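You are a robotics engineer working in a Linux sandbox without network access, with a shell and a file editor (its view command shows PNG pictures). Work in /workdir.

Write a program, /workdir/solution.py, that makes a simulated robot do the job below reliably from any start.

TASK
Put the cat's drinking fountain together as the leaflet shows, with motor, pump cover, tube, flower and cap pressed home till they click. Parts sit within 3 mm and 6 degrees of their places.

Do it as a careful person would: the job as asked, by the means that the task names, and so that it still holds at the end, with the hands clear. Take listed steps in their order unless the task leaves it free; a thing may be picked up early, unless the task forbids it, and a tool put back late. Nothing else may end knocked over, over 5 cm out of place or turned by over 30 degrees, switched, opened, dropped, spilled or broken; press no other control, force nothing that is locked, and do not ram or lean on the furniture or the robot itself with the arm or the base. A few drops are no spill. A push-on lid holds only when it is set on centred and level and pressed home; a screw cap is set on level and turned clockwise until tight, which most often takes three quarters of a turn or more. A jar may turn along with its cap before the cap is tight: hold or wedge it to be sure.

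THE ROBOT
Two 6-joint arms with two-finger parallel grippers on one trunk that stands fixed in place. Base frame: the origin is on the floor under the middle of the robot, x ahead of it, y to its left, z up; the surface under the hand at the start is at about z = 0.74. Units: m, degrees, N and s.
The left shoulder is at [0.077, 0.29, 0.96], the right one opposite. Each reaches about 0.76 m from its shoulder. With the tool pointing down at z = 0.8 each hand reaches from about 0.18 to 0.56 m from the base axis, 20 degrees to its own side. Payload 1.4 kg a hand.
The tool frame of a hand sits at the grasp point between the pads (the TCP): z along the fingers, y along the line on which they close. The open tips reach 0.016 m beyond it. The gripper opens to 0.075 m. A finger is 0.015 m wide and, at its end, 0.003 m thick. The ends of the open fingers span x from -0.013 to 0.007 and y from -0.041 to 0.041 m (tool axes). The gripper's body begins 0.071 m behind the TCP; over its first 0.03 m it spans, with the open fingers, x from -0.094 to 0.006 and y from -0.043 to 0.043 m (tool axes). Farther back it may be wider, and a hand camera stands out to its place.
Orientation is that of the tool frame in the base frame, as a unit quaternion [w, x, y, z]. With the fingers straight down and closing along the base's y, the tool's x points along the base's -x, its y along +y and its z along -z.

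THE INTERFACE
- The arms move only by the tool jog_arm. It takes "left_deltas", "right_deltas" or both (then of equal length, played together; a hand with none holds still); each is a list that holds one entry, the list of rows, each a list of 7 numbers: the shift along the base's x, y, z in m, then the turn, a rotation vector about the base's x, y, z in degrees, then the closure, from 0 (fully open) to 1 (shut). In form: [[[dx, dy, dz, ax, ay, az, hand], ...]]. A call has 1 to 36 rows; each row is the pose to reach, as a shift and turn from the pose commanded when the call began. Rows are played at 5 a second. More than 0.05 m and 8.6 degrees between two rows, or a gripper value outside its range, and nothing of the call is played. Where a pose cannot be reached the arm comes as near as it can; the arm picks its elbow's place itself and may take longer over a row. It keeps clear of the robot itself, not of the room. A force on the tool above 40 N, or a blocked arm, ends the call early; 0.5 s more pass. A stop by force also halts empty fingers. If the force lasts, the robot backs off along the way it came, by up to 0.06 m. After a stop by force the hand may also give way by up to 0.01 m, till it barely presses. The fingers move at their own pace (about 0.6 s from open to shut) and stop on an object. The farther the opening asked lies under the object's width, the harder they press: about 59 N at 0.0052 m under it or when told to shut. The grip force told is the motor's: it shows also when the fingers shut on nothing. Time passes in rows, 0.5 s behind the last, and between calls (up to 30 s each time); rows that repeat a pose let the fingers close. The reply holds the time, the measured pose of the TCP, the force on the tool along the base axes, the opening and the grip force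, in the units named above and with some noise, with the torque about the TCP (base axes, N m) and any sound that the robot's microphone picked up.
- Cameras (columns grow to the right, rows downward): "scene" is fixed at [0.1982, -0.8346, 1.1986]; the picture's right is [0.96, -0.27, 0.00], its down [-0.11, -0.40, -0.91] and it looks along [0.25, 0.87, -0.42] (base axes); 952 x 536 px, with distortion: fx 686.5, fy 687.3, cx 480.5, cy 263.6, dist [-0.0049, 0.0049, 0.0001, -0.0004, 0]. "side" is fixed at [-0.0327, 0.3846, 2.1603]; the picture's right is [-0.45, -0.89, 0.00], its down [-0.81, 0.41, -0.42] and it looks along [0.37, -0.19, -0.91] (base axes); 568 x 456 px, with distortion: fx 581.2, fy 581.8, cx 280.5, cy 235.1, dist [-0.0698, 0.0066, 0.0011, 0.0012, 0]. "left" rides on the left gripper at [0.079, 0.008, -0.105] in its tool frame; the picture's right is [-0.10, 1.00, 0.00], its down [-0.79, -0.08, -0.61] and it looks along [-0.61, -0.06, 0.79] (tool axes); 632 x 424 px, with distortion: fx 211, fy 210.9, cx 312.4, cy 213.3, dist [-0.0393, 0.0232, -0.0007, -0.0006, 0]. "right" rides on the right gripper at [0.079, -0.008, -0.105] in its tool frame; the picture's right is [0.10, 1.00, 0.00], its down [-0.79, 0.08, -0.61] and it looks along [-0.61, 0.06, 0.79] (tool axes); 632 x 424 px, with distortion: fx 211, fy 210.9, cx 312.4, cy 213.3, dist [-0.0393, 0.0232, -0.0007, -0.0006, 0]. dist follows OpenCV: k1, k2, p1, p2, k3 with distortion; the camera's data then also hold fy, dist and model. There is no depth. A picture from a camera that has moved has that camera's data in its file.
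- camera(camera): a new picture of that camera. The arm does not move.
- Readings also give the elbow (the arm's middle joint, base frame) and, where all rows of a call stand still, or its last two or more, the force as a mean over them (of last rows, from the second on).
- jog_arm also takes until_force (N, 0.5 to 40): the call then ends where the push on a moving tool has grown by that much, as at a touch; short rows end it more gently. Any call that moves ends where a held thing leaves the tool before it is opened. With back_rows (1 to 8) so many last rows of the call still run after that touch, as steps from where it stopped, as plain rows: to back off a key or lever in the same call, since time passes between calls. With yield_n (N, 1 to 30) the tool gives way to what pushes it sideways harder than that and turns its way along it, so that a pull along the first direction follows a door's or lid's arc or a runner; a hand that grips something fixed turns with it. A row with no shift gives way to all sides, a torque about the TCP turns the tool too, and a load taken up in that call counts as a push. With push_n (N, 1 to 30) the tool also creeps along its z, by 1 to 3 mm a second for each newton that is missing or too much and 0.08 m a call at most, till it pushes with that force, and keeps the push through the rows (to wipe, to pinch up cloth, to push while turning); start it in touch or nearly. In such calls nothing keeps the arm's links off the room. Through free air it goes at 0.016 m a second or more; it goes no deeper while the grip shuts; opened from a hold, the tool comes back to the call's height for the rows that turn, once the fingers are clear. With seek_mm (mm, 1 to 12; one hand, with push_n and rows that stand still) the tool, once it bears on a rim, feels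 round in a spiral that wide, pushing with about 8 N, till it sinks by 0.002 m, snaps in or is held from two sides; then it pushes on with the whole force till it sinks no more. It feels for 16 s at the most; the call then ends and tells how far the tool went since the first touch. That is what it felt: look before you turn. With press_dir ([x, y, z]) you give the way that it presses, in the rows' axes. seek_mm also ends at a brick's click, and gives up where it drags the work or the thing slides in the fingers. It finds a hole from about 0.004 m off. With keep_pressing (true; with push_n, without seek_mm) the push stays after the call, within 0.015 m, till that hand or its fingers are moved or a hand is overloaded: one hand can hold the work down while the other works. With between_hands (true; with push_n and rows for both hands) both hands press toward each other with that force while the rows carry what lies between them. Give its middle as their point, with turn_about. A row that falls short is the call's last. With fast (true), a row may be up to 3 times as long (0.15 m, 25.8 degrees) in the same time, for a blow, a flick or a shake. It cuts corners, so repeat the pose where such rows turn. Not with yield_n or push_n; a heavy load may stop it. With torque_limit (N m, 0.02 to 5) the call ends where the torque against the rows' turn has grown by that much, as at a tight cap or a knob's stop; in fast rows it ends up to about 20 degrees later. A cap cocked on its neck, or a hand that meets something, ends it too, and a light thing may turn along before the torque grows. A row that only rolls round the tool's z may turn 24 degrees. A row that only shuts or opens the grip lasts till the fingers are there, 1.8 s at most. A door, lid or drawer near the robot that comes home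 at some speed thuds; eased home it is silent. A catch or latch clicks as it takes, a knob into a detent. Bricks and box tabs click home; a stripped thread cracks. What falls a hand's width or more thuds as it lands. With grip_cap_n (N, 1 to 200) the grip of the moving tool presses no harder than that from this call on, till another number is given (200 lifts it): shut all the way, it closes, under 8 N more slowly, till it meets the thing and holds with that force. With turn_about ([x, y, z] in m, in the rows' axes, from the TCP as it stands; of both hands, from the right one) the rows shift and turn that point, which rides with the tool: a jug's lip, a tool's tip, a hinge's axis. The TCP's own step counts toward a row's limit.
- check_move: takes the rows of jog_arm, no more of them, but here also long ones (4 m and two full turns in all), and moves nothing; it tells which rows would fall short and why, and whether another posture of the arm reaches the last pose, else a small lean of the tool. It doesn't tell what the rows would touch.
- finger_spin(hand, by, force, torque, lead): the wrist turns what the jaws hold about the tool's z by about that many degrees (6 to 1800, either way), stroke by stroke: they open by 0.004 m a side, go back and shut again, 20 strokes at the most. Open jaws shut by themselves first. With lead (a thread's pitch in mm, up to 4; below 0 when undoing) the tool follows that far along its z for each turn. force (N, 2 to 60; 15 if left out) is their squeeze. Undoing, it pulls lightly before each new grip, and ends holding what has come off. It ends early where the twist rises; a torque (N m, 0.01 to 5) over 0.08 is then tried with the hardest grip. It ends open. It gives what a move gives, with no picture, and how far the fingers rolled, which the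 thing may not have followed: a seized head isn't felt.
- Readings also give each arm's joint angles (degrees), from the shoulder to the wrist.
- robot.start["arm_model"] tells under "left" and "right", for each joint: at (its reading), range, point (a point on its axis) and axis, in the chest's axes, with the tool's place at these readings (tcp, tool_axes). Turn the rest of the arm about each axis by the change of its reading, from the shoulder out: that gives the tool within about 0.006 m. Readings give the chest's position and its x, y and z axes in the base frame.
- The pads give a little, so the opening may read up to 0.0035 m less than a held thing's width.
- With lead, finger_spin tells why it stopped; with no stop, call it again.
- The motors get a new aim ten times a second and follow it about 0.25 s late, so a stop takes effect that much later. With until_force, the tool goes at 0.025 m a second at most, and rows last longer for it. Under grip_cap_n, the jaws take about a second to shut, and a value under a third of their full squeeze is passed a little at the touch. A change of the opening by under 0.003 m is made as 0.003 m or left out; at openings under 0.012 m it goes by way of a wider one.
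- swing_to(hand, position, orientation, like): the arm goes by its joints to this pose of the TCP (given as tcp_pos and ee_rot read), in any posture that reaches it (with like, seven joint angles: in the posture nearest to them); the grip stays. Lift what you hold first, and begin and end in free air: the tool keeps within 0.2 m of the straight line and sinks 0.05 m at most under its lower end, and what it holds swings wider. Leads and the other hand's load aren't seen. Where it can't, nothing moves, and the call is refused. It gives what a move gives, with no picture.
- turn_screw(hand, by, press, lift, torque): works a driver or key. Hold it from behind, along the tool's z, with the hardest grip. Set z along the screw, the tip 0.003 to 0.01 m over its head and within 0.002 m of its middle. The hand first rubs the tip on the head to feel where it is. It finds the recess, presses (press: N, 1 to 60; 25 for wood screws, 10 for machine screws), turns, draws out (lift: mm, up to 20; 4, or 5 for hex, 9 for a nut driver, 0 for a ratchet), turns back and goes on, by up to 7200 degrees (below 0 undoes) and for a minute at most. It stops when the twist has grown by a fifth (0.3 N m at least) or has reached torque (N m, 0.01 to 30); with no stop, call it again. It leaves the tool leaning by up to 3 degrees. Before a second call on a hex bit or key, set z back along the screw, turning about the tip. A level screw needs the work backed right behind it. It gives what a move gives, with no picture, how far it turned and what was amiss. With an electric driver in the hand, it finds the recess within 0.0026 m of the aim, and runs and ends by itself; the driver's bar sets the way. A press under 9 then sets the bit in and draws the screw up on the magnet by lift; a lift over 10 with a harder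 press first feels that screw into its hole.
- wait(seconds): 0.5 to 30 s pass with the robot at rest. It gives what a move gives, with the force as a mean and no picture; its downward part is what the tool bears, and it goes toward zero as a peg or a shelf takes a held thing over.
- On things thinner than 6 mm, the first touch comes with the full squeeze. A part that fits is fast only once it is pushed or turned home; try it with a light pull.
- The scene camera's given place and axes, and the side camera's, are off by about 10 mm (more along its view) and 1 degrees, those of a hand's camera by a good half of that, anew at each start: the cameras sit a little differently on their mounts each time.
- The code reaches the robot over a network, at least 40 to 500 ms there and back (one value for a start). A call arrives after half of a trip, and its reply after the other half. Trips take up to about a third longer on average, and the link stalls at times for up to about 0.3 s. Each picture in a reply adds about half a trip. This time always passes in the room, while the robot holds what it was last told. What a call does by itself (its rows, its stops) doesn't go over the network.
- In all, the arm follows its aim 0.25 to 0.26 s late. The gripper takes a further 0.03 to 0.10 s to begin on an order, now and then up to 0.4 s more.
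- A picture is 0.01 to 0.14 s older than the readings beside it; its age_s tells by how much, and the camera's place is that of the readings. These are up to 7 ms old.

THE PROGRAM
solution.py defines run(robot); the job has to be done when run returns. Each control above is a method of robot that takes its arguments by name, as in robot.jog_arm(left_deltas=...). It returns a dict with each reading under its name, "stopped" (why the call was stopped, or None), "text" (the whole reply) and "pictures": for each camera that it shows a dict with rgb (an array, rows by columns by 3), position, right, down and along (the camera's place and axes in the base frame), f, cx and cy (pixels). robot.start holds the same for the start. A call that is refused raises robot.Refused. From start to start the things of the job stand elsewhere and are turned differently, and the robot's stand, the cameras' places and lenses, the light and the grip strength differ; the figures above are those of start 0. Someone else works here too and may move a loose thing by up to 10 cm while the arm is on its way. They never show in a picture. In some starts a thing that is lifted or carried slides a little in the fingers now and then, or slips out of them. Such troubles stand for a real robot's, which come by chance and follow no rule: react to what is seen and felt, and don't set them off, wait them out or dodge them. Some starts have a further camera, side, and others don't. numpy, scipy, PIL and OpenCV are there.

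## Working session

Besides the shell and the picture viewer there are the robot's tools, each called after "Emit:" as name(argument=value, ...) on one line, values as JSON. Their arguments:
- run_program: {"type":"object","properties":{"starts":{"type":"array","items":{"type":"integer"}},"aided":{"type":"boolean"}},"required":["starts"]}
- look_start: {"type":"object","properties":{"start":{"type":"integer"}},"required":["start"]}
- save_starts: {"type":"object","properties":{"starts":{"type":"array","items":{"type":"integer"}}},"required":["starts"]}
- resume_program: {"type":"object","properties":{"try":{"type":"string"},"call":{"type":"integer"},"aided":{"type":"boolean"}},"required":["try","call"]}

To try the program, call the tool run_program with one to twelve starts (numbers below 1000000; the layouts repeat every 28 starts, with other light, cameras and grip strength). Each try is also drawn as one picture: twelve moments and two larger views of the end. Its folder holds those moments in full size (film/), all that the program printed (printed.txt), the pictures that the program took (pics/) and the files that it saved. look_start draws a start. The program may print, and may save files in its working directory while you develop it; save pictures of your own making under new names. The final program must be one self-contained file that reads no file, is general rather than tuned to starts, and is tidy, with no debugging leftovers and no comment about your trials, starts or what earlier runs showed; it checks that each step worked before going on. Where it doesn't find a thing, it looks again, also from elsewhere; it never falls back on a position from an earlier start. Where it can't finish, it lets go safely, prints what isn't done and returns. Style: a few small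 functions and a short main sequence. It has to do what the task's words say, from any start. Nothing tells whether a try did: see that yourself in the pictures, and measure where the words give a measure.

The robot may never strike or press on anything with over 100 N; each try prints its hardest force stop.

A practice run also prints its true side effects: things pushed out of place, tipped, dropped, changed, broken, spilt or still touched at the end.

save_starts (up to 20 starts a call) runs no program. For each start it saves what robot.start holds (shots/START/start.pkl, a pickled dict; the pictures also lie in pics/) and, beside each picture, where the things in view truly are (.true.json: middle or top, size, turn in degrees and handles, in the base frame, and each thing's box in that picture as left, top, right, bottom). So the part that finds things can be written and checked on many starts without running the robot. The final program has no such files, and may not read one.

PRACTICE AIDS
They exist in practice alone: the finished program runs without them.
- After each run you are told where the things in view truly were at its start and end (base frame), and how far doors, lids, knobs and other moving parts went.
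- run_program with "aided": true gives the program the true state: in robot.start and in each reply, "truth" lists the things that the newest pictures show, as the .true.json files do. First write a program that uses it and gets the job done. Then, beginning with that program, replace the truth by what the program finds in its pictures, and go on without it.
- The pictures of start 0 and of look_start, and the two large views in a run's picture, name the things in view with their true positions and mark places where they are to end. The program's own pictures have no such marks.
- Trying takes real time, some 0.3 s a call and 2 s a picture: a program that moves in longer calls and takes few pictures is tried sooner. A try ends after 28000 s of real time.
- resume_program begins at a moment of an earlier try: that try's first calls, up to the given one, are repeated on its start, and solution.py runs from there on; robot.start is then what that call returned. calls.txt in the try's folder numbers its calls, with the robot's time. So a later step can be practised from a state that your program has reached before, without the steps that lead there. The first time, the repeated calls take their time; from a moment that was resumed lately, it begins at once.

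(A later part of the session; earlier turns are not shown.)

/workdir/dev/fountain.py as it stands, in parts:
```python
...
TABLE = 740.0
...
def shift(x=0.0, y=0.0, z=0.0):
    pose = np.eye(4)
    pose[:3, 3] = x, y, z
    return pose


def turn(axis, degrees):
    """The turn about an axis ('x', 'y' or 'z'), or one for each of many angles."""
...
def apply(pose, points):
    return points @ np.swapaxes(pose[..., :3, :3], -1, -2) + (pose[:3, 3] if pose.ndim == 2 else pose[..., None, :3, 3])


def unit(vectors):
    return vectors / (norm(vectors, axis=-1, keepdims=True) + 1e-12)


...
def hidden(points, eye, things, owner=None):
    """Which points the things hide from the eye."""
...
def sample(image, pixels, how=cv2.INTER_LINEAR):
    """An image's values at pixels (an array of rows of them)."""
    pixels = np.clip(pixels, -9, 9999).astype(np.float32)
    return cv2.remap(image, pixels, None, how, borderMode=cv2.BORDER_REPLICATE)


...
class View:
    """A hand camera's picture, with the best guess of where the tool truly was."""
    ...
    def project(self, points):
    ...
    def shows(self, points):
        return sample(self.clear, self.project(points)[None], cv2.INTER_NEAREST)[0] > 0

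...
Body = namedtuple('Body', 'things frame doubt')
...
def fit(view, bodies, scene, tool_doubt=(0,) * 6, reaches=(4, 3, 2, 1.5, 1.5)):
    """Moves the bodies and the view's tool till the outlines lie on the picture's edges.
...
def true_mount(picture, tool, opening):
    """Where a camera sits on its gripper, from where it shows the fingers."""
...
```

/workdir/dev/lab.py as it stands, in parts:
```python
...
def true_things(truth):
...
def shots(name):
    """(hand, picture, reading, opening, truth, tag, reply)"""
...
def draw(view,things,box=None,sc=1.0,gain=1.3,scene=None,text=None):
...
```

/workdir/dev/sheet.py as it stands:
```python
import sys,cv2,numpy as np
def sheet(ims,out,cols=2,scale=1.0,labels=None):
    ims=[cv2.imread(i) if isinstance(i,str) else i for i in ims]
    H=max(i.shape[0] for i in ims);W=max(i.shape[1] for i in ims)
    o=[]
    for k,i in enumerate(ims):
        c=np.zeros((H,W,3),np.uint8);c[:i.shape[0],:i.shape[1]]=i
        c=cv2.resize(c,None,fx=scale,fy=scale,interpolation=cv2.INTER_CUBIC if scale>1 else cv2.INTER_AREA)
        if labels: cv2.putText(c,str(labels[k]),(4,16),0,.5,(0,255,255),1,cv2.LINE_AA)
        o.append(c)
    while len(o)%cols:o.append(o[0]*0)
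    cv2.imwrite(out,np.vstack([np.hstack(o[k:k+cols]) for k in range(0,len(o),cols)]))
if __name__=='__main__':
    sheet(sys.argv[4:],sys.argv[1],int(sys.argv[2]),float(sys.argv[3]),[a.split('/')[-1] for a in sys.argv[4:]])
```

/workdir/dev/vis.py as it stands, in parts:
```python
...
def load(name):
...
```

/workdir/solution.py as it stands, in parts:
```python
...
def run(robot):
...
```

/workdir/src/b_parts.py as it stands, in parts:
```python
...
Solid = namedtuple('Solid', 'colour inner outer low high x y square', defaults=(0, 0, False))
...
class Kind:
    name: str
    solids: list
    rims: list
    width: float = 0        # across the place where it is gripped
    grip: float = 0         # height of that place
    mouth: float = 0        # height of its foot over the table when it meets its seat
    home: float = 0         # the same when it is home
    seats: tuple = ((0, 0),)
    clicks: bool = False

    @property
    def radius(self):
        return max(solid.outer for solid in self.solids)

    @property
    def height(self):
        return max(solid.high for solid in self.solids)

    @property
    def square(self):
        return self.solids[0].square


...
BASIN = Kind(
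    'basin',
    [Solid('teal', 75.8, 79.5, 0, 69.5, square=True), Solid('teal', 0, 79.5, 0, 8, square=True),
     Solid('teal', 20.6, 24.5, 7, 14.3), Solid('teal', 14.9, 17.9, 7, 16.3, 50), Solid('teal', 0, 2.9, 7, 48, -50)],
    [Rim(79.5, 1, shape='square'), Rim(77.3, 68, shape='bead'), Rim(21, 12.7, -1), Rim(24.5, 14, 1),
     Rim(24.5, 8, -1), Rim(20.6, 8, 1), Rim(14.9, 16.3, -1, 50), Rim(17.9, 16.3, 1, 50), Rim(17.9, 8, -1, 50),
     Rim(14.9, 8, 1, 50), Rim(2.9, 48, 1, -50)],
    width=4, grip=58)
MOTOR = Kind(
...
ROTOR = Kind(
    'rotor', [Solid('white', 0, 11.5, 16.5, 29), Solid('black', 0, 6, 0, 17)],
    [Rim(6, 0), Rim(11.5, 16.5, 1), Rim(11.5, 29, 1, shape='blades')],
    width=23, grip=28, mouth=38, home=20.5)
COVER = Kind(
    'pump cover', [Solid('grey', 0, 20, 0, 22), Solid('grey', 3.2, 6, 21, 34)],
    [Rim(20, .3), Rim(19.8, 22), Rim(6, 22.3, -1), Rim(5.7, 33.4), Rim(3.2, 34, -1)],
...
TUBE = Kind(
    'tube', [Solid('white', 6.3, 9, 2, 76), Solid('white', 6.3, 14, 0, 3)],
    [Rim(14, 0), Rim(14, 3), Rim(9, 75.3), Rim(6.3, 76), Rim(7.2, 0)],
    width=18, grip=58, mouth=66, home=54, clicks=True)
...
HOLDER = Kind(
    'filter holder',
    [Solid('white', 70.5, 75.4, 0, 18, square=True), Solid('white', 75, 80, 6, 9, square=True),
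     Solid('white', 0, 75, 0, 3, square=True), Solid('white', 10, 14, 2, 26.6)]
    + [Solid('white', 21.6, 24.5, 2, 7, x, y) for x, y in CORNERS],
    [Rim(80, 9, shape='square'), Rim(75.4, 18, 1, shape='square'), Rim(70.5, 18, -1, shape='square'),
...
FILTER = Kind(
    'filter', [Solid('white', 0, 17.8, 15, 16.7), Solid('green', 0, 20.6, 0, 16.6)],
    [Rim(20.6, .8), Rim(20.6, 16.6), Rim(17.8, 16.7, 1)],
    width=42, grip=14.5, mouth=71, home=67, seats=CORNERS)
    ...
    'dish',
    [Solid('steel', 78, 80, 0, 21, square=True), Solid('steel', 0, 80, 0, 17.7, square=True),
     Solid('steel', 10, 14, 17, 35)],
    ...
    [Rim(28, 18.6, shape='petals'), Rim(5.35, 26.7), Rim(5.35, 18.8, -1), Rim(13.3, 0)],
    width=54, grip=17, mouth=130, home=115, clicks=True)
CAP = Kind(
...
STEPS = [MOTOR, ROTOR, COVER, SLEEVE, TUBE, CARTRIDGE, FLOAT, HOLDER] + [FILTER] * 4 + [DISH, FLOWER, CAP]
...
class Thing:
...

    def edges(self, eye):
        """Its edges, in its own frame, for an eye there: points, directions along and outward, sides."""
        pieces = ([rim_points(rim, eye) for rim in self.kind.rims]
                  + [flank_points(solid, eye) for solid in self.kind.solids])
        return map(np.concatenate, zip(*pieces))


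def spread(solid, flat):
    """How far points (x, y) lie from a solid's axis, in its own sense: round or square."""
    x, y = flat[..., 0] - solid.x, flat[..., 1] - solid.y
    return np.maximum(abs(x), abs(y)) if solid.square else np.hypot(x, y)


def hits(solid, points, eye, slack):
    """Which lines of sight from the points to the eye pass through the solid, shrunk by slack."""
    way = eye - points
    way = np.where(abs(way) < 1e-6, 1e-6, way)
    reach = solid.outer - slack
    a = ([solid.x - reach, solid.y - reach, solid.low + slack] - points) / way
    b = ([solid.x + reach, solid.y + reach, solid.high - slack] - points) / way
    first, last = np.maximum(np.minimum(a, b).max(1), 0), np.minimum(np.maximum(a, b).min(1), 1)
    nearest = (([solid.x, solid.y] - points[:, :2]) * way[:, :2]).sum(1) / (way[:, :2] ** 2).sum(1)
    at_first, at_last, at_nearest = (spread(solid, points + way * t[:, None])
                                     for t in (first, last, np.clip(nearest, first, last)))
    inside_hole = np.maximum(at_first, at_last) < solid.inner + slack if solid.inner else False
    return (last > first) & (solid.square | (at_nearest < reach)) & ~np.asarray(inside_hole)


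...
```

```bash
cd /workdir/dev; cat > t5.py <<'E'
from lab import *
import collections
rng=np.random.default_rng(0)
def surf(s,n=300):
    if s.square:
        p=rng.uniform(-s.outer+2,s.outer-2,(n*4,2));p=p[abs(p).max(1)>s.inner+1][:n];top=np.c_[p,np.full(len(p),s.high)]
        a=rng.uniform(-s.outer+4,s.outer-4,n);w=apply(turn('z',rng.integers(0,4,n)*90.),np.c_[np.full(n,s.outer),a,rng.uniform(s.low+1,s.high-1,n)][:,None])[:,0]
    else:
        r=np.sqrt(rng.uniform((s.inner+1.5*(s.inner>0))**2,max(s.outer-1.5,s.inner+1.5)**2,n));a=rng.uniform(0,7,n);top=np.c_[r*np.cos(a)+s.x,r*np.sin(a)+s.y,np.full(n,s.high)]
        w=np.c_[s.outer*np.cos(a)+s.x,s.outer*np.sin(a)+s.y,rng.uniform(s.low+1.5,max(s.low+1.5,s.high-1.5),n)]
    return top,w
G=np.stack(np.meshgrid(np.arange(250,800,10.),np.arange(-550,551,10.),[740.]),-1).reshape(-1,3)
D=collections.defaultdict(list)
for i in range(12):
    C=pickle.load(open(f'cam{i}.pkl','rb'));S=shots(f's{i}');things=true_things(max((s.truth for s in S),key=len))
    S=[s for h in('left','right') for s in [s for s in S if s.hand==h][1:]];o=[]
    for s,c in zip(S,C):
        v=View(s.pic,c[1],c[2],s.w);L=np.log(cv2.GaussianBlur(v.rgb,(0,0),.8)+8);Fe=np.dstack([L[...,0]-L[...,1],L[...,2]-L[...,1],L[...,1]])
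        g=G[v.shows(G)];f=sample(Fe,v.project(g)[None])[0];wd=f[:,0]-f[:,1]>.55;w=np.median(f[wd],0);o.append(w);Fe-=w
        k=~hidden(g,v.eye,things)&wd;D['wood'].append((f[k]-w)[::20])
        for t in things:
            if norm(t.middle-v.eye)>450: continue
            for so in t.kind.solids[:2]:
                for nm,P in zip(('top','wall'),surf(so,60)):
                    P=apply(t.pose,P)
                    if not len(P):continue
                    P=P[v.shows(P)]
                    if len(P): P=P[~hidden(P,v.eye,things,t)]
                    if nm=='wall' and len(P) and not so.square:
                        q=apply(inv(t.pose),P);e=apply(inv(t.pose),v.eye);P=P[(unit(q[:,:2])*unit(e-q)[:,:2]).sum(1)>.35]
                    if len(P): D[f'{t.kind.name} {so.colour} {nm}'].append(sample(Fe,v.project(P)[None])[0])
    o=np.array(o);np.set_printoptions(precision=2);print(i,o[:5].mean(0),o[:5].std(0),o[5:].mean(0),o[5:].std(0))
D={k:np.vstack(v) for k,v in D.items()};pickle.dump(D,open('col.pkl','wb'))
for k,f in D.items():
    g=np.c_[(f[:,0]-f[:,1])/2,(f[:,0]+f[:,1])/2,f[:,2]];q=np.percentile(g,[10,50,90],axis=0);print('%-26s'%k,len(f),*q.T)
E
python t5.py
```

```text
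0 [ 0.35 -0.5   4.63] [0.01 0.02 0.11] [ 0.38 -0.53  4.64] [0.   0.01 0.09]
1 [ 0.35 -0.51  4.71] [0.01 0.01 0.04] [ 0.37 -0.54  4.72] [0.01 0.01 0.02]
2 [ 0.33 -0.44  4.54] [0.01 0.01 0.07] [ 0.36 -0.48  4.67] [0.   0.01 0.08]
3 [ 0.25 -0.4   4.83] [0.   0.01 0.06] [ 0.31 -0.41  4.78] [0.02 0.01 0.08]
4 [ 0.35 -0.48  4.75] [0.01 0.02 0.08] [ 0.39 -0.52  4.61] [0.01 0.01 0.08]
5 [ 0.36 -0.5   4.63] [0.01 0.02 0.03] [ 0.38 -0.54  4.64] [0.   0.01 0.04]
6 [ 0.32 -0.44  4.58] [0.01 0.01 0.04] [ 0.31 -0.44  4.67] [0.01 0.01 0.03]
7 [ 0.34 -0.52  4.78] [0.01 0.01 0.06] [ 0.33 -0.54  4.82] [0.01 0.01 0.07]
8 [ 0.34 -0.47  4.78] [0.01 0.02 0.08] [ 0.34 -0.5   4.91] [0.01 0.01 0.09]
9 [ 0.34 -0.44  4.71] [0.01 0.02 0.08] [ 0.36 -0.5   4.76] [0.   0.01 0.1 ]
10 [ 0.38 -0.48  4.75] [0.01 0.01 0.02] [ 0.36 -0.5   4.74] [0.01 0.01 0.03]
11 [ 0.34 -0.48  4.69] [0.01 0.01 0.06] [ 0.31 -0.45  4.85] [0.02 0.02 0.12]
wood                       10937 [-0.03  0.    0.03] [-0.02  0.    0.02] [-0.2   0.01  0.14]
pump cover grey top        4324 [-0.37 -0.35 -0.29] [0.05 0.06 0.07] [-0.34 -0.09  0.04]
pump cover grey wall       1311 [-0.37 -0.33 -0.15] [0.04 0.06 0.07] [-0.92 -0.62 -0.35]
tube white top             1723 [-0.3  -0.19 -0.11] [0.02 0.04 0.05] [-0.49 -0.02  0.3 ]
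tube white wall            1509 [-0.33 -0.29 -0.22] [0.03 0.05 0.05] [-0.06  0.36  0.57]
basin teal top             1738 [-0.53 -0.5  -0.45] [-0.11 -0.08 -0.05] [-0.29 -0.01  0.18]
basin teal wall            2891 [-0.42 -0.12 -0.01] [-0.06 -0.01  0.01] [-0.74 -0.33  0.01]
sleeve blue top            2475 [-0.76 -0.68 -0.5 ] [0.09 0.12 0.14] [-0.48 -0.24 -0.11]
sleeve blue wall           559 [-0.66 -0.54 -0.38] [0.1  0.12 0.15] [-1.16 -0.84 -0.57]
cartridge beige top        3120 [-0.2  -0.18 -0.15] [-0.01 -0.    0.01] [0.12 0.26 0.34]
cartridge beige wall       808 [-0.12 -0.07  0.03] [-0.02  0.    0.02] [-0.85 -0.48 -0.14]
filter holder white top    628 [-0.35 -0.32 -0.28] [0.04 0.04 0.05] [0.09 0.43 0.58]
filter holder white wall   1787 [-0.33 -0.27 -0.09] [0.02 0.04 0.05] [-0.8   0.07  0.5 ]
filter white top           9264 [-0.35 -0.34 -0.31] [0.01 0.04 0.05] [0.32 0.44 0.52]
filter white wall          2388 [-0.35 -0.34 -0.32] [-0.15 -0.11 -0.08] [0.11 0.23 0.33]
filter green top           9250 [-0.35 -0.33 -0.29] [-0.09  0.03  0.05] [0.16 0.41 0.51]
filter green wall          2329 [-0.24 -0.13 -0.01] [-0.47 -0.4  -0.22] [-0.86 -0.59 -0.37]
motor black top            3520 [-0.36 -0.33 -0.19] [0.04 0.06 0.07] [-0.99 -0.67 -0.46]
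motor black wall           1525 [-0.34 -0.26  0.03] [0.   0.06 0.08] [-1.43 -1.19 -0.98]
float red top              2691 [0.07 0.13 0.16] [0.34 0.44 0.48] [-0.74 -0.56 -0.39]
float red wall             634 [0.2  0.31 0.4 ] [0.12 0.3  0.44] [-1.47 -1.18 -0.88]
rotor white top            2085 [-0.33 -0.29 -0.18] [0.03 0.04 0.05] [-0.06  0.21  0.46]
rotor white wall           507 [-0.3  -0.27 -0.2 ] [0.04 0.05 0.06] [-0.41 -0.17  0.05]
rotor black wall           302 [-0.17 -0.    0.12] [-0.05  0.    0.04] [-1.32 -0.99 -0.58]
flower white top           2075 [-0.35 -0.34 -0.31] [0.04 0.05 0.06] [0.37 0.55 0.64]
flower white wall          489 [-0.31 -0.26 -0.13] [0.02 0.05 0.06] [-0.56  0.02  0.36]
cap yellow top             2668 [0.17 0.23 0.29] [-0.39 -0.33 -0.26] [0.19 0.32 0.41]
cap yellow wall            564 [0.28 0.47 0.58] [-0.55 -0.44 -0.24] [-0.61 -0.36 -0.15]
dish steel wall            1498 [-0.22 -0.05  0.03] [-0.    0.03  0.06] [-0.57 -0.38 -0.1 ]
dish steel top             1647 [-0.36 -0.34 -0.33] [0.05 0.05 0.07] [-0.08  0.05  0.2 ]
```

```bash
cd /workdir; python - <<'E'
s=open('src/b_parts.py').read()
s=s.replace('''    clicks: bool = False
''','''    clicks: bool = False
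    turns: tuple = (0,)     # turns about the upright that colour alone does not tell apart
''')
s=s.replace("    width=4, grip=58)","    width=4, grip=58, turns=(0, 90, 180, 270))")
s=s.replace("mouth=38, home=20.5)","mouth=38, home=20.5, turns=(0, 15, 30))")
s=s.replace("mouth=130, home=115, clicks=True)","mouth=130, home=115, clicks=True, turns=(0, 15, 30))")
s=s.replace("[Solid('white', 0, 17.8, 15, 16.7), Solid('green', 0, 20.6, 0, 16.6)]","[Solid('white', 0, 17.8, 0, 16.7), Solid('green', 17.8, 20.6, 0, 16.6)]")
s=s.replace("Solid('steel'","Solid('grey'")
s=s.replace('''    def edges(self, eye):''','''    @property
    def lying(self):
        return abs(self.pose[2, 2]) < .6

    def edges(self, eye):''')
s=s.replace('''def hits(solid''','''def outside(solid, points):
    """How far points (in the thing's frame) lie outside a solid, taken without its hole."""
    return np.maximum(spread(solid, points) - solid.outer, abs(points[..., 2] - (solid.low + solid.high) / 2)
                      - (solid.high - solid.low) / 2)


def resting(kind, lying=False):
    """The pose of a part that rests on the table with its middle over the origin."""
    if not lying:
        return shift(z=TABLE)
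    corners = np.array([(side * solid.outer, 0, z - kind.height / 2) for solid in kind.solids
                        for z in (solid.low, solid.high) for side in (-1, 1)])
    tips = turn('y', np.arange(65, 116))
    depths = apply(tips, corners)[..., 2].min(1)
    return shift(z=TABLE - depths.max()) @ tips[depths.argmax()] @ shift(z=-kind.height / 2)


def hits(solid''')
open('src/b_parts.py','w').write(s)
E
cat > src/d_find.py <<'E'

# ---------------------------------------------------------------- finding parts by colour

# Warmth, tint and brightness (logarithms, against the table's wood): from, to.
COLOURS = {
    'wood': ((-.07, .09), (-.035, .035), (-.8, .4)),
    'teal': ((-.7, -.36), (-.18, -.02), (-.9, .5)),
    'blue': ((-1.1, -.46), (.07, .3), (-1.3, .2)),
    'red': ((-.02, .6), (.2, .8), (-1.6, 0)),
    'yellow': ((.1, .8), (-.7, -.18), (-.6, .7)),
    'green': ((-.4, .03), (-.7, -.09), (-1.1, .3)),
    'beige': ((-.23, -.12), (-.03, .02), (-.1, .6)),
    'white': ((-.42, -.22), (0, .09), (.05, 1)),
    'grey': ((-.44, -.27), (.02, .1), (-.42, .22)),
    'black': ((-.46, -.15), (-.01, .11), (-1.8, -.45))}
CELL = 3.0
GRID = np.stack(np.meshgrid(np.arange(120, 930, CELL), np.arange(-780, 780, CELL), [TABLE], indexing='ij'), -1)[:, :, 0]

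Sighting = namedtuple('Sighting', 'thing view quality')


def shades(view):
    """The picture in warmth, tint and brightness against the table's wood."""
    red, green, blue = np.log(cv2.GaussianBlur(view.rgb, (0, 0), .7) + 8).transpose(2, 0, 1)
    image = np.dstack([(red - blue) / 2, (red + blue) / 2 - green, green])
    points = GRID[::4, 60:-60:4].reshape(-1, 3)
    values = sample(image, view.project(points)[None])[0]
    wood = view.shows(points) & (values[:, 0] > .26) & (values[:, 2] > 3.9)
    return image - np.median(values[wood], 0) if wood.any() else image


def likeness(values, colour):
    low, high = np.array(COLOURS[colour], np.float32).T
    return np.clip(1 - (np.maximum(low - values, values - high) / np.float32([.05, .03, .2])).max(-1), 0, 1)


def plan_view(view, image, height):
    """The image laid out over the grid at a height above the table, and where it is seen well."""
    points = GRID + [0, 0, height]
    pixels = view.project(points)
    seen = sample(view.clear, pixels, cv2.INTER_NEAREST) * (norm(points - view.eye, axis=-1) < 560)
    return sample(image, pixels), seen.astype(np.float32)


def stencils(kind, pose, level):
    """A level cut through a resting part: its face, the band round that, and the table round it."""
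    steps = np.arange(-1, 2, 2) * int((1.5 * kind.radius + kind.height / 2 + 12) / CELL)
    steps = CELL * np.arange(steps[0], steps[1] + 1)
    points = apply(inv(pose), np.stack(np.meshgrid(steps, steps, [level], indexing='ij'), -1)[:, :, 0])
    face = kind.solids[0]
    away = outside(face, points)
    hole = (spread(face, points) < face.inner) & (pose[2, 2] > .6) & (not face.square)
    return [np.float32(mask) for mask in ((away < 0) & ~hole, (away >= 0) & (away < 3.5), (away > 4) & (away < 11))]


def candidates(view, image, kind, lying):
    """Poses where the picture has a patch of the part's colour, shape and size, with their scores."""
    face, rest = kind.solids[0], resting(kind, lying)
    level = Thing(kind, rest).middle[2] if lying else TABLE + face.high - 1.5
    values, seen = plan_view(view, image, level - TABLE)
    colour = likeness(values, face.colour)
    if face.colour == 'white' and (lying or kind in (ROTOR, HOLDER)):
        colour = np.maximum(colour, .7 * likeness(values, 'grey'))

    def mean(of, stencil):
        cover = cv2.filter2D(seen, -1, stencil, borderType=cv2.BORDER_CONSTANT)
        return cv2.filter2D(of * seen, -1, stencil, borderType=cv2.BORDER_CONSTANT) / np.maximum(cover, .6 * stencil.sum())

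    poses = turn('z', np.arange(0, 180, 12) if lying else np.arange(0, 90, 7.5) if kind.square else [0]) @ rest
    scores = []
    for pose in poses:
        inside, band, around = stencils(kind, pose, level)
        scores.append(mean(colour, inside) - mean(colour, around))
        if kind is FILTER:
            scores[-1] = np.minimum(scores[-1], 2 * mean(likeness(values, 'green'), band))
    best = np.max(scores, 0)
    peaks = np.argwhere((best > .3) & (best == ndimage.maximum_filter(best, 11)))
    for i, j in sorted(peaks, key=lambda peak: -best[tuple(peak)])[:2 + len(kind.seats)]:
        yield shift(*GRID[i, j, :2]) @ poses[np.argmax([score[i, j] for score in scores])], best[i, j]


def on_table(thing, doubt, lift=.2, tilt=.1, spin=4):
    """A thing's freedom where it rests on the table."""
    return Body([thing], shift(*thing.middle), (doubt, doubt, lift, tilt, tilt, spin))


def sightings(view, sought):
    """All places where the picture may show the sought parts (kind, lying), each fitted and rated."""
    image, found = shades(view), []
    for kind, lying in sought:
        for pose, score in candidates(view, image, kind, lying):
            middle = Thing(kind, pose).middle
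            for angle in (0, 180) if lying else kind.turns:
                thing = Thing(kind, shift(*middle) @ turn('z', angle) @ shift(*-middle) @ pose)
                body = on_table(thing, 6 if kind.square or lying else 3, 5, 2, 8)
                match = fit(view, [body], [thing])[thing]
                if match.count > 15:
                    found.append(Sighting(thing, view, score * match.share ** 2))
    return found

E
cat > dev/t6.py <<'E'
from lab import *
import time,collections
SOUGHT=[(k,k is TUBE) for k in [BASIN]+list(dict.fromkeys(STEPS))]
R=collections.defaultdict(lambda:([],[]))
for i in map(int,sys.argv[1:]):
    C=pickle.load(open(f'cam{i}.pkl','rb'));S=shots(f's{i}');things=true_things(max((s.truth for s in S),key=len))
    S=[s for h in('left','right') for s in [s for s in S if s.hand==h][1:]];t0=time.time()
    tot={t:[] for t in things};fa=[]
    for n,(s,c) in enumerate(zip(S,C)):
        v=View(s.pic,c[1],c[2],s.w);best={}
        for g in sightings(v,SOUGHT):
            t=min((t for t in things if t.kind is g.thing.kind),key=lambda t:norm(t.middle-g.thing.middle))
            if norm(t.middle-g.thing.middle)<12 and(t.kind not in(BASIN,TUBE) or (t.pose[:3,0 if t.kind is BASIN else 2]@g.thing.pose[:3,0 if t.kind is BASIN else 2])>.9): best[t]=max(best.get(t,0),g.quality)
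            else:
                u=min(things,key=lambda t:norm(t.middle-g.thing.middle));d=norm(u.middle-g.thing.middle)
                fa.append((g.quality,g.thing.kind.name[-6:],n,u.kind.name[-6:] if d<25 else g.thing.middle[:2].round()))
        for t,q in best.items():tot[t].append(q)
    print(i,'%.0fs'%(time.time()-t0),' '.join('%s %d/%.2f'%(t.kind.name[-6:],len(q),max(q,default=0)) for t,q in tot.items()))
    print('    false',[('%.2f'%a[0],*a[1:]) for a in sorted(fa,key=lambda a:-a[0]) if a[1]!=a[3] if not isinstance(a[3],np.ndarray)][:5] if 0 else ' | '.join('%.2f %s v%d %s'%a for a in sorted(fa,key=lambda a:-a[0]) if a[1]!=str(a[3]) and a[0]>.15)[:400])
E
cd dev; time (python t6.py 0 1 2 3 4 5 > o1.txt & sleep 1; python t6.py 6 7 8 9 10 11 > o2.txt; wait); cat o1.txt o2.txt
```

```text
0 67s basin 6/0.53 rotor 1/0.11 sleeve 7/0.90 float 6/0.94 tridge 5/0.88 holder 4/0.76 filter 5/0.67 filter 6/0.64 filter 5/0.60 filter 6/0.70 dish 7/0.75 motor 6/0.82  cover 5/0.86 tube 2/0.84 flower 4/0.92 cap 2/0.74
    false 0.50 tube v0 [612. 516.] | 0.50 dish v1 holder | 0.43 dish v4 holder | 0.40 tube v1 [709. 251.] | 0.37 tube v9 [698. 228.] | 0.37 tube v11 [ 824. -615.] | 0.33 tube v8 [701. -41.] | 0.32 tube v8 [696. -38.] | 0.32 tube v0 [491. 479.] | 0.29 tube v0 [603. 521.] | 0.28 tube v7 [ 553. -205.] | 0.27 tube v11 [ 798. -632.] | 0.27 tube v9 [702. 228.] | 0.27 tube v0 [493. 481.] | 0.27 tube v11 [ 800. -63
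1 69s basin 5/0.52 rotor 4/0.70 sleeve 8/0.79 float 3/0.97 tridge 8/0.97 holder 7/0.72 filter 6/0.88 filter 5/0.86 filter 6/0.71 filter 6/0.61 dish 5/0.82 motor 6/0.82  cover 6/0.82 tube 5/0.88 flower 3/0.92 cap 6/0.90
    false 0.44 motor v6 [440. -67.] | 0.43 tube v8 [620. 115.] | 0.42 cap v9 [793. -47.] | 0.40  cover v2 [706.  10.] | 0.38 dish v3 holder | 0.38 tube v10 [ 876. -355.] | 0.36 tube v10 [ 884. -286.] | 0.35 tube v3 [ 762. -116.] | 0.35 flower v8 [602. 125.] | 0.33 tube v1 [525. 148.] | 0.33  cover v10 [ 877. -265.] | 0.32 dish v2 holder | 0.31 dish v2 holder | 0.30 dish v0 holder | 0.29 flower v10 [ 870. -2
2 69s basin 5/0.44 rotor 2/0.52 sleeve 6/0.84 float 6/0.94 tridge 6/0.90 holder 5/0.59 filter 6/0.65 filter 5/0.62 filter 5/0.84 filter 5/0.50 dish 5/0.73 motor 5/0.81  cover 5/0.90 tube 5/0.78 flower 4/0.87 cap 5/0.85
    false 0.51 tube v11 [ 356. -772.] | 0.43 tube v9 [699. 144.] | 0.42 tube v1 [608. 371.] | 0.35 tube v5 [699. 121.] | 0.33 flower v1 [690. 285.] | 0.32 tube v9 [739. 100.] | 0.31 tridge v3 [ 769. -121.] | 0.30 tube v1 [596. 299.] | 0.29 flower v1 [690. 284.] | 0.28 tube v5 [785. 632.] | 0.28 tube v9 [700. 139.] | 0.26 tube v3 [ 761. -141.] | 0.26 dish v3 holder | 0.25 tube v1 [598. 298.] | 0.24 dish v0 h
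3 66s basin 4/0.56 rotor 1/0.71 sleeve 5/0.74 float 6/0.87 tridge 7/0.91 holder 4/0.71 filter 4/0.72 filter 3/0.70 filter 5/0.58 filter 5/0.68 dish 7/0.86 motor 6/0.79  cover 2/0.55 tube 5/0.66 flower 4/0.93 cap 5/0.91
    false 0.53 tube v3 [619. 337.] | 0.51 tube v10 [ 811. -201.] | 0.44 motor v1  cover | 0.39 tube v3 [786.  -8.] | 0.37 dish v4 holder | 0.37 dish v1 holder | 0.33 tube v2 [726. 158.] | 0.30 tube v2 [724. 159.] | 0.28 tube v11 [ 715. -121.] | 0.27 dish v0 holder | 0.27 float v11 [ 547. -781.] | 0.27 tube v8 [ 725. -114.] | 0.27 tube v3 [618. 339.] | 0.27 tube v9 [761. 149.] | 0.24 tube v3 [789. -17.] | 0.
4 64s basin 4/0.43 rotor 2/0.37 sleeve 5/0.91 float 7/0.93 tridge 6/0.84 holder 4/0.53 filter 5/0.87 filter 7/0.92 filter 6/0.56 filter 7/0.91 dish 5/0.67 motor 6/0.75  cover 6/0.81 tube 5/0.82 flower 6/0.95 cap 5/1.00
    false 0.51 tube v1 [632. 302.] | 0.46 tube v9 [774. 117.] | 0.41 tube v1 [619. 302.] | 0.40 tube v0 [596. 353.] | 0.36 dish v3 holder | 0.33 flower v9 [759.  96.] | 0.31 tube v2 [710. 118.] | 0.31 tube v7 [ 716. -130.] | 0.30 tube v2 [722. 176.] | 0.29 tube v7 [ 717. -130.] | 0.27 flower v9 [759.  96.] | 0.27 flower v9 [602. 306.] | 0.26 dish v5 holder | 0.25 tube v9 [775.  95.] | 0.25 tube v1 [672. 298
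5 65s basin 6/0.66 rotor 1/0.80 sleeve 5/0.78 float 5/0.95 tridge 6/0.87 holder 5/0.82 filter 4/0.82 filter 4/0.87 filter 6/0.70 filter 6/0.82 dish 7/0.82 motor 5/0.78  cover 2/0.66 tube 5/0.91 flower 6/0.95 cap 6/0.80
    false 0.51 tube v2 [ 484. -219.] | 0.51 tube v2 [ 484. -218.] | 0.45 tube v9 [761.  96.] | 0.43 tube v2 [ 482. -222.] | 0.43 dish v1 holder | 0.43 tube v2 [ 481. -225.] | 0.40 cap v3 [736. 161.] | 0.38 motor v1  cover | 0.36 tube v4 [862. 266.] | 0.35 tube v4 [859. 266.] | 0.35 tube v4 [865. 266.] | 0.34 tube v11 [ 805. -633.] | 0.34 cap v3 [812. 125.] | 0.33 dish v0 holder | 0.33 tube v11 [ 800. -633.]
6 69s basin 6/0.65 rotor 3/0.71 sleeve 6/0.89 float 6/0.94 tridge 5/0.88 holder 6/0.74 filter 7/0.68 filter 6/0.69 filter 6/0.52 filter 4/0.62 dish 3/0.49 motor 5/0.82  cover 6/0.73 tube 5/0.79 flower 4/0.78 cap 5/0.82
    false 0.55 tube v1 [537. 333.] | 0.49 tube v3 [ 755. -126.] | 0.47 tube v3 [ 688. -197.] | 0.44 tube v1 [527. 340.] | 0.34 tube v3 [ 757. -130.] | 0.34 tube v9 [754.  97.] | 0.31 tube v1 [675.  90.] | 0.31 flower v1 [680.  84.] | 0.31 tube v1 [674.  82.] | 0.30 tube v2 [710.  14.] | 0.29 tube v0 [508. 229.] | 0.29 tube v9 [743. 112.] | 0.29 tube v0 [498. 309.] | 0.28 tube v0 [498. 312.] | 0.28 tube v9 [
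7 65s basin 7/0.61 rotor 1/0.47 sleeve 5/0.85 float 5/0.90 tridge 6/0.87 holder 5/0.57 filter 6/0.87 filter 2/0.67 filter 6/0.63 filter 6/0.67 dish 5/0.76 motor 6/0.68  cover 3/0.73 tube 5/0.75 flower 5/0.98 cap 6/0.87
    false 0.35 motor v1  cover | 0.33 tube v6 [ 465. -385.] | 0.33  cover v8 [734. -29.] | 0.33 tube v3 [ 714. -128.] | 0.31 tube v3 [ 748. -147.] | 0.30 tube v3 [ 711. -129.] | 0.30 tube v3 [ 734. -141.] | 0.29 sleeve v8 [387. 270.] | 0.29  cover v9 [692.  87.] | 0.28 flower v9 [704.  88.] | 0.27 dish v0 holder | 0.26 dish v1 holder | 0.26 tube v9 [594. 310.] | 0.25 tube v6 [ 497. -467.] | 0.25 flower v9 [
8 71s basin 6/0.62 rotor 5/0.59 sleeve 7/0.74 float 4/0.91 tridge 7/0.80 holder 6/0.61 filter 6/0.86 filter 2/0.63 filter 6/0.64 filter 5/0.66 dish 4/0.73 motor 2/0.74  cover 5/0.84 tube 4/0.84 flower 5/0.91 cap 6/0.75
    false 0.57 tube v3 [ 748. -154.] | 0.43 sleeve v1 [581. 202.] | 0.39 sleeve v5 [583. 209.] | 0.37 dish v0 holder | 0.31 tube v8 [659.   7.] | 0.30 tube v1 [594. 293.] | 0.30 tube v1 [595. 299.] | 0.30 flower v1 [659. 288.] | 0.28 cap v3 [751.  73.] | 0.27  cover v1 [687. 295.] | 0.27 dish v2 holder | 0.27 dish v4 holder | 0.26 tube v9 [752. 121.] | 0.26 tube v7 [ 604. -399.] | 0.25 flower v9 [579. 295.]
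9 66s basin 7/0.50 rotor 1/0.42 sleeve 4/0.89 float 7/0.89 tridge 6/0.87 holder 7/0.78 filter 6/0.72 filter 6/0.70 filter 6/0.82 filter 6/0.56 dish 3/0.55 motor 6/0.77  cover 2/0.70 tube 4/0.87 flower 3/0.85 cap 7/0.89
    false 0.43 tube v1 [591. 284.] | 0.40 dish v9 holder | 0.33 dish v9 holder | 0.32 cap v2 [745.  83.] | 0.31 flower v1 [492. 239.] | 0.30 tube v8 [467. 254.] | 0.30 dish v3 holder | 0.29 tube v0 [473. 332.] | 0.28 tube v8 [502. 218.] | 0.28 dish v3 holder | 0.27 tube v8 [469. 253.] | 0.27 tube v1 [588. 285.] | 0.27 dish v3 holder | 0.25 flower v1 [691.  87.] | 0.25 cap v3 [733.  87.] | 0.24 flower v8 [49
10 66s basin 4/0.47 rotor 3/0.51 sleeve 4/0.68 float 6/0.91 tridge 6/0.91 holder 3/0.23 filter 6/0.77 filter 4/0.64 filter 3/0.86 filter 6/0.93 dish 4/0.68 motor 6/0.70  cover 6/0.87 tube 4/0.84 flower 5/0.90 cap 5/0.84
    false 0.54 tube v9 [759. 133.] | 0.53 tube v9 [755. 131.] | 0.52 tube v9 [757. 132.] | 0.45 tube v1 [747. 266.] | 0.45 tube v1 [730. 278.] | 0.44 tube v1 [751. 276.] | 0.38 tube v1 [721. 278.] | 0.35 tube v3 [ 671. -242.] | 0.31 tube v4 [794. 260.] | 0.30 dish v5 holder | 0.29 tube v3 [ 657. -248.] | 0.28 flower v9 [767. 136.] | 0.26 dish v5 [784. 333.] | 0.26 flower v9 [767. 136.] | 0.25 dish v4 holder
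11 53s basin 5/0.53 rotor 4/0.56 sleeve 6/0.79 float 4/0.83 tridge 5/0.86 holder 6/0.64 filter 5/0.63 filter 5/0.87 filter 5/0.88 filter 5/0.84 dish 2/0.75 motor 6/0.78  cover 6/0.87 tube 6/0.79 flower 3/0.82 cap 3/0.80
    false 0.52 tube v9 [751. 109.] | 0.43 tube v9 [750. 110.] | 0.36 tube v1 [627. 276.] | 0.35 tube v5 [820. 597.] | 0.35 tube v2 [719.  34.] | 0.34 tube v2 [723.  73.] | 0.33 tube v7 [ 718. -267.] | 0.32 tube v1 [613. 267.] | 0.28 tube v8 [ 726. -226.] | 0.27 tube v11 [ 393. -795.] | 0.27 tube v8 [ 714. -231.] | 0.27 dish v2 holder | 0.27 tube v2 [720.  73.] | 0.25 rotor v9 [706.  77.] | 0.25 tube v2 [721
real	6m40.262s
user	10m27.079s
sys	0m19.513s
```

```bash
cd /workdir/dev; cat > t7.py <<'E'
from lab import *
import cProfile,pstats
SOUGHT=[(k,k is TUBE) for k in [BASIN]+list(dict.fromkeys(STEPS))]
ims=[]
for i in (0,4,9):
    C=pickle.load(open(f'cam{i}.pkl','rb'));S=shots(f's{i}');things=true_things(max((s.truth for s in S),key=len))
    S=[s for h in('left','right') for s in [s for s in S if s.hand==h][1:]]
    t=[t for t in things if t.kind is ROTOR][0];n=0
    for s,c in zip(S,C):
        v=View(s.pic,c[1],c[2],s.w)
        if v.shows(t.middle[None])[0] and n<4:
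            u=v.project(t.middle);ims.append(draw(v,[],(u[0]-25,u[1]-25,u[0]+25,u[1]+25),6,1,text='%d d=%d'%(i,norm(v.eye-t.middle))));n+=1
for s in shots('e5'):
    if s.tag=='pump rotor' and len(ims)<18:
        M=true_mount(shots('e4')[0].pic,shots('e4')[0].tool,75)[0] if 'M' not in dir() else M
        v=View(s.pic,s.tool,M,s.w);ims.append(draw(v,[],(270,120,370,220),3,1))
sheet(ims,'../v/a.png',6)
v=View(S[2].pic,C[2][1],C[2][2],S[2].w)
cProfile.run('g=sightings(v,SOUGHT)','p.out');pstats.Stats('p.out').sort_stats('cumtime').print_stats(16);print(len(g))
E
python t7.py | cut -c1-130 | tail -24
```

```text
   Ordered by: cumulative time
   List reduced from 234 to 16 due to restriction <16>

   ncalls  tottime  percall  cumtime  percall filename:lineno(function)
        1    0.000    0.000    4.736    4.736 {built-in method builtins.exec}
        1    0.000    0.000    4.736    4.736 <string>:1(<module>)
        1    0.002    0.002    4.736    4.736 /workdir/dev/fountain.py:565(sightings)
       53    0.050    0.001    2.462    0.046 /workdir/dev/fountain.py:423(fit)
       45    0.006    0.000    2.262    0.050 /workdir/dev/fountain.py:534(candidates)
      121    0.023    0.000    1.881    0.016 /workdir/dev/fountain.py:543(mean)
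      106    0.106    0.001    1.855    0.017 /workdir/dev/fountain.py:408(best_shift)
      242    1.853    0.008    1.853    0.008 {filter2D}
      159    0.051    0.000    1.318    0.008 /workdir/dev/fountain.py:417(<genexpr>)
      371    0.053    0.000    1.031    0.003 /workdir/dev/fountain.py:363(contrast)
     3826    1.027    0.000    1.027    0.000 {method 'reduce' of 'numpy.ufunc' objects}
      371    0.001    0.000    0.669    0.002 {method 'var' of 'numpy.ndarray' objects}
      810    0.377    0.000    0.551    0.001 /workdir/dev/fountain.py:350(project)
     1141    0.005    0.000    0.392    0.000 /workdir/dev/fountain.py:318(sample)
     1141    0.327    0.000    0.327    0.000 {remap}


53
```

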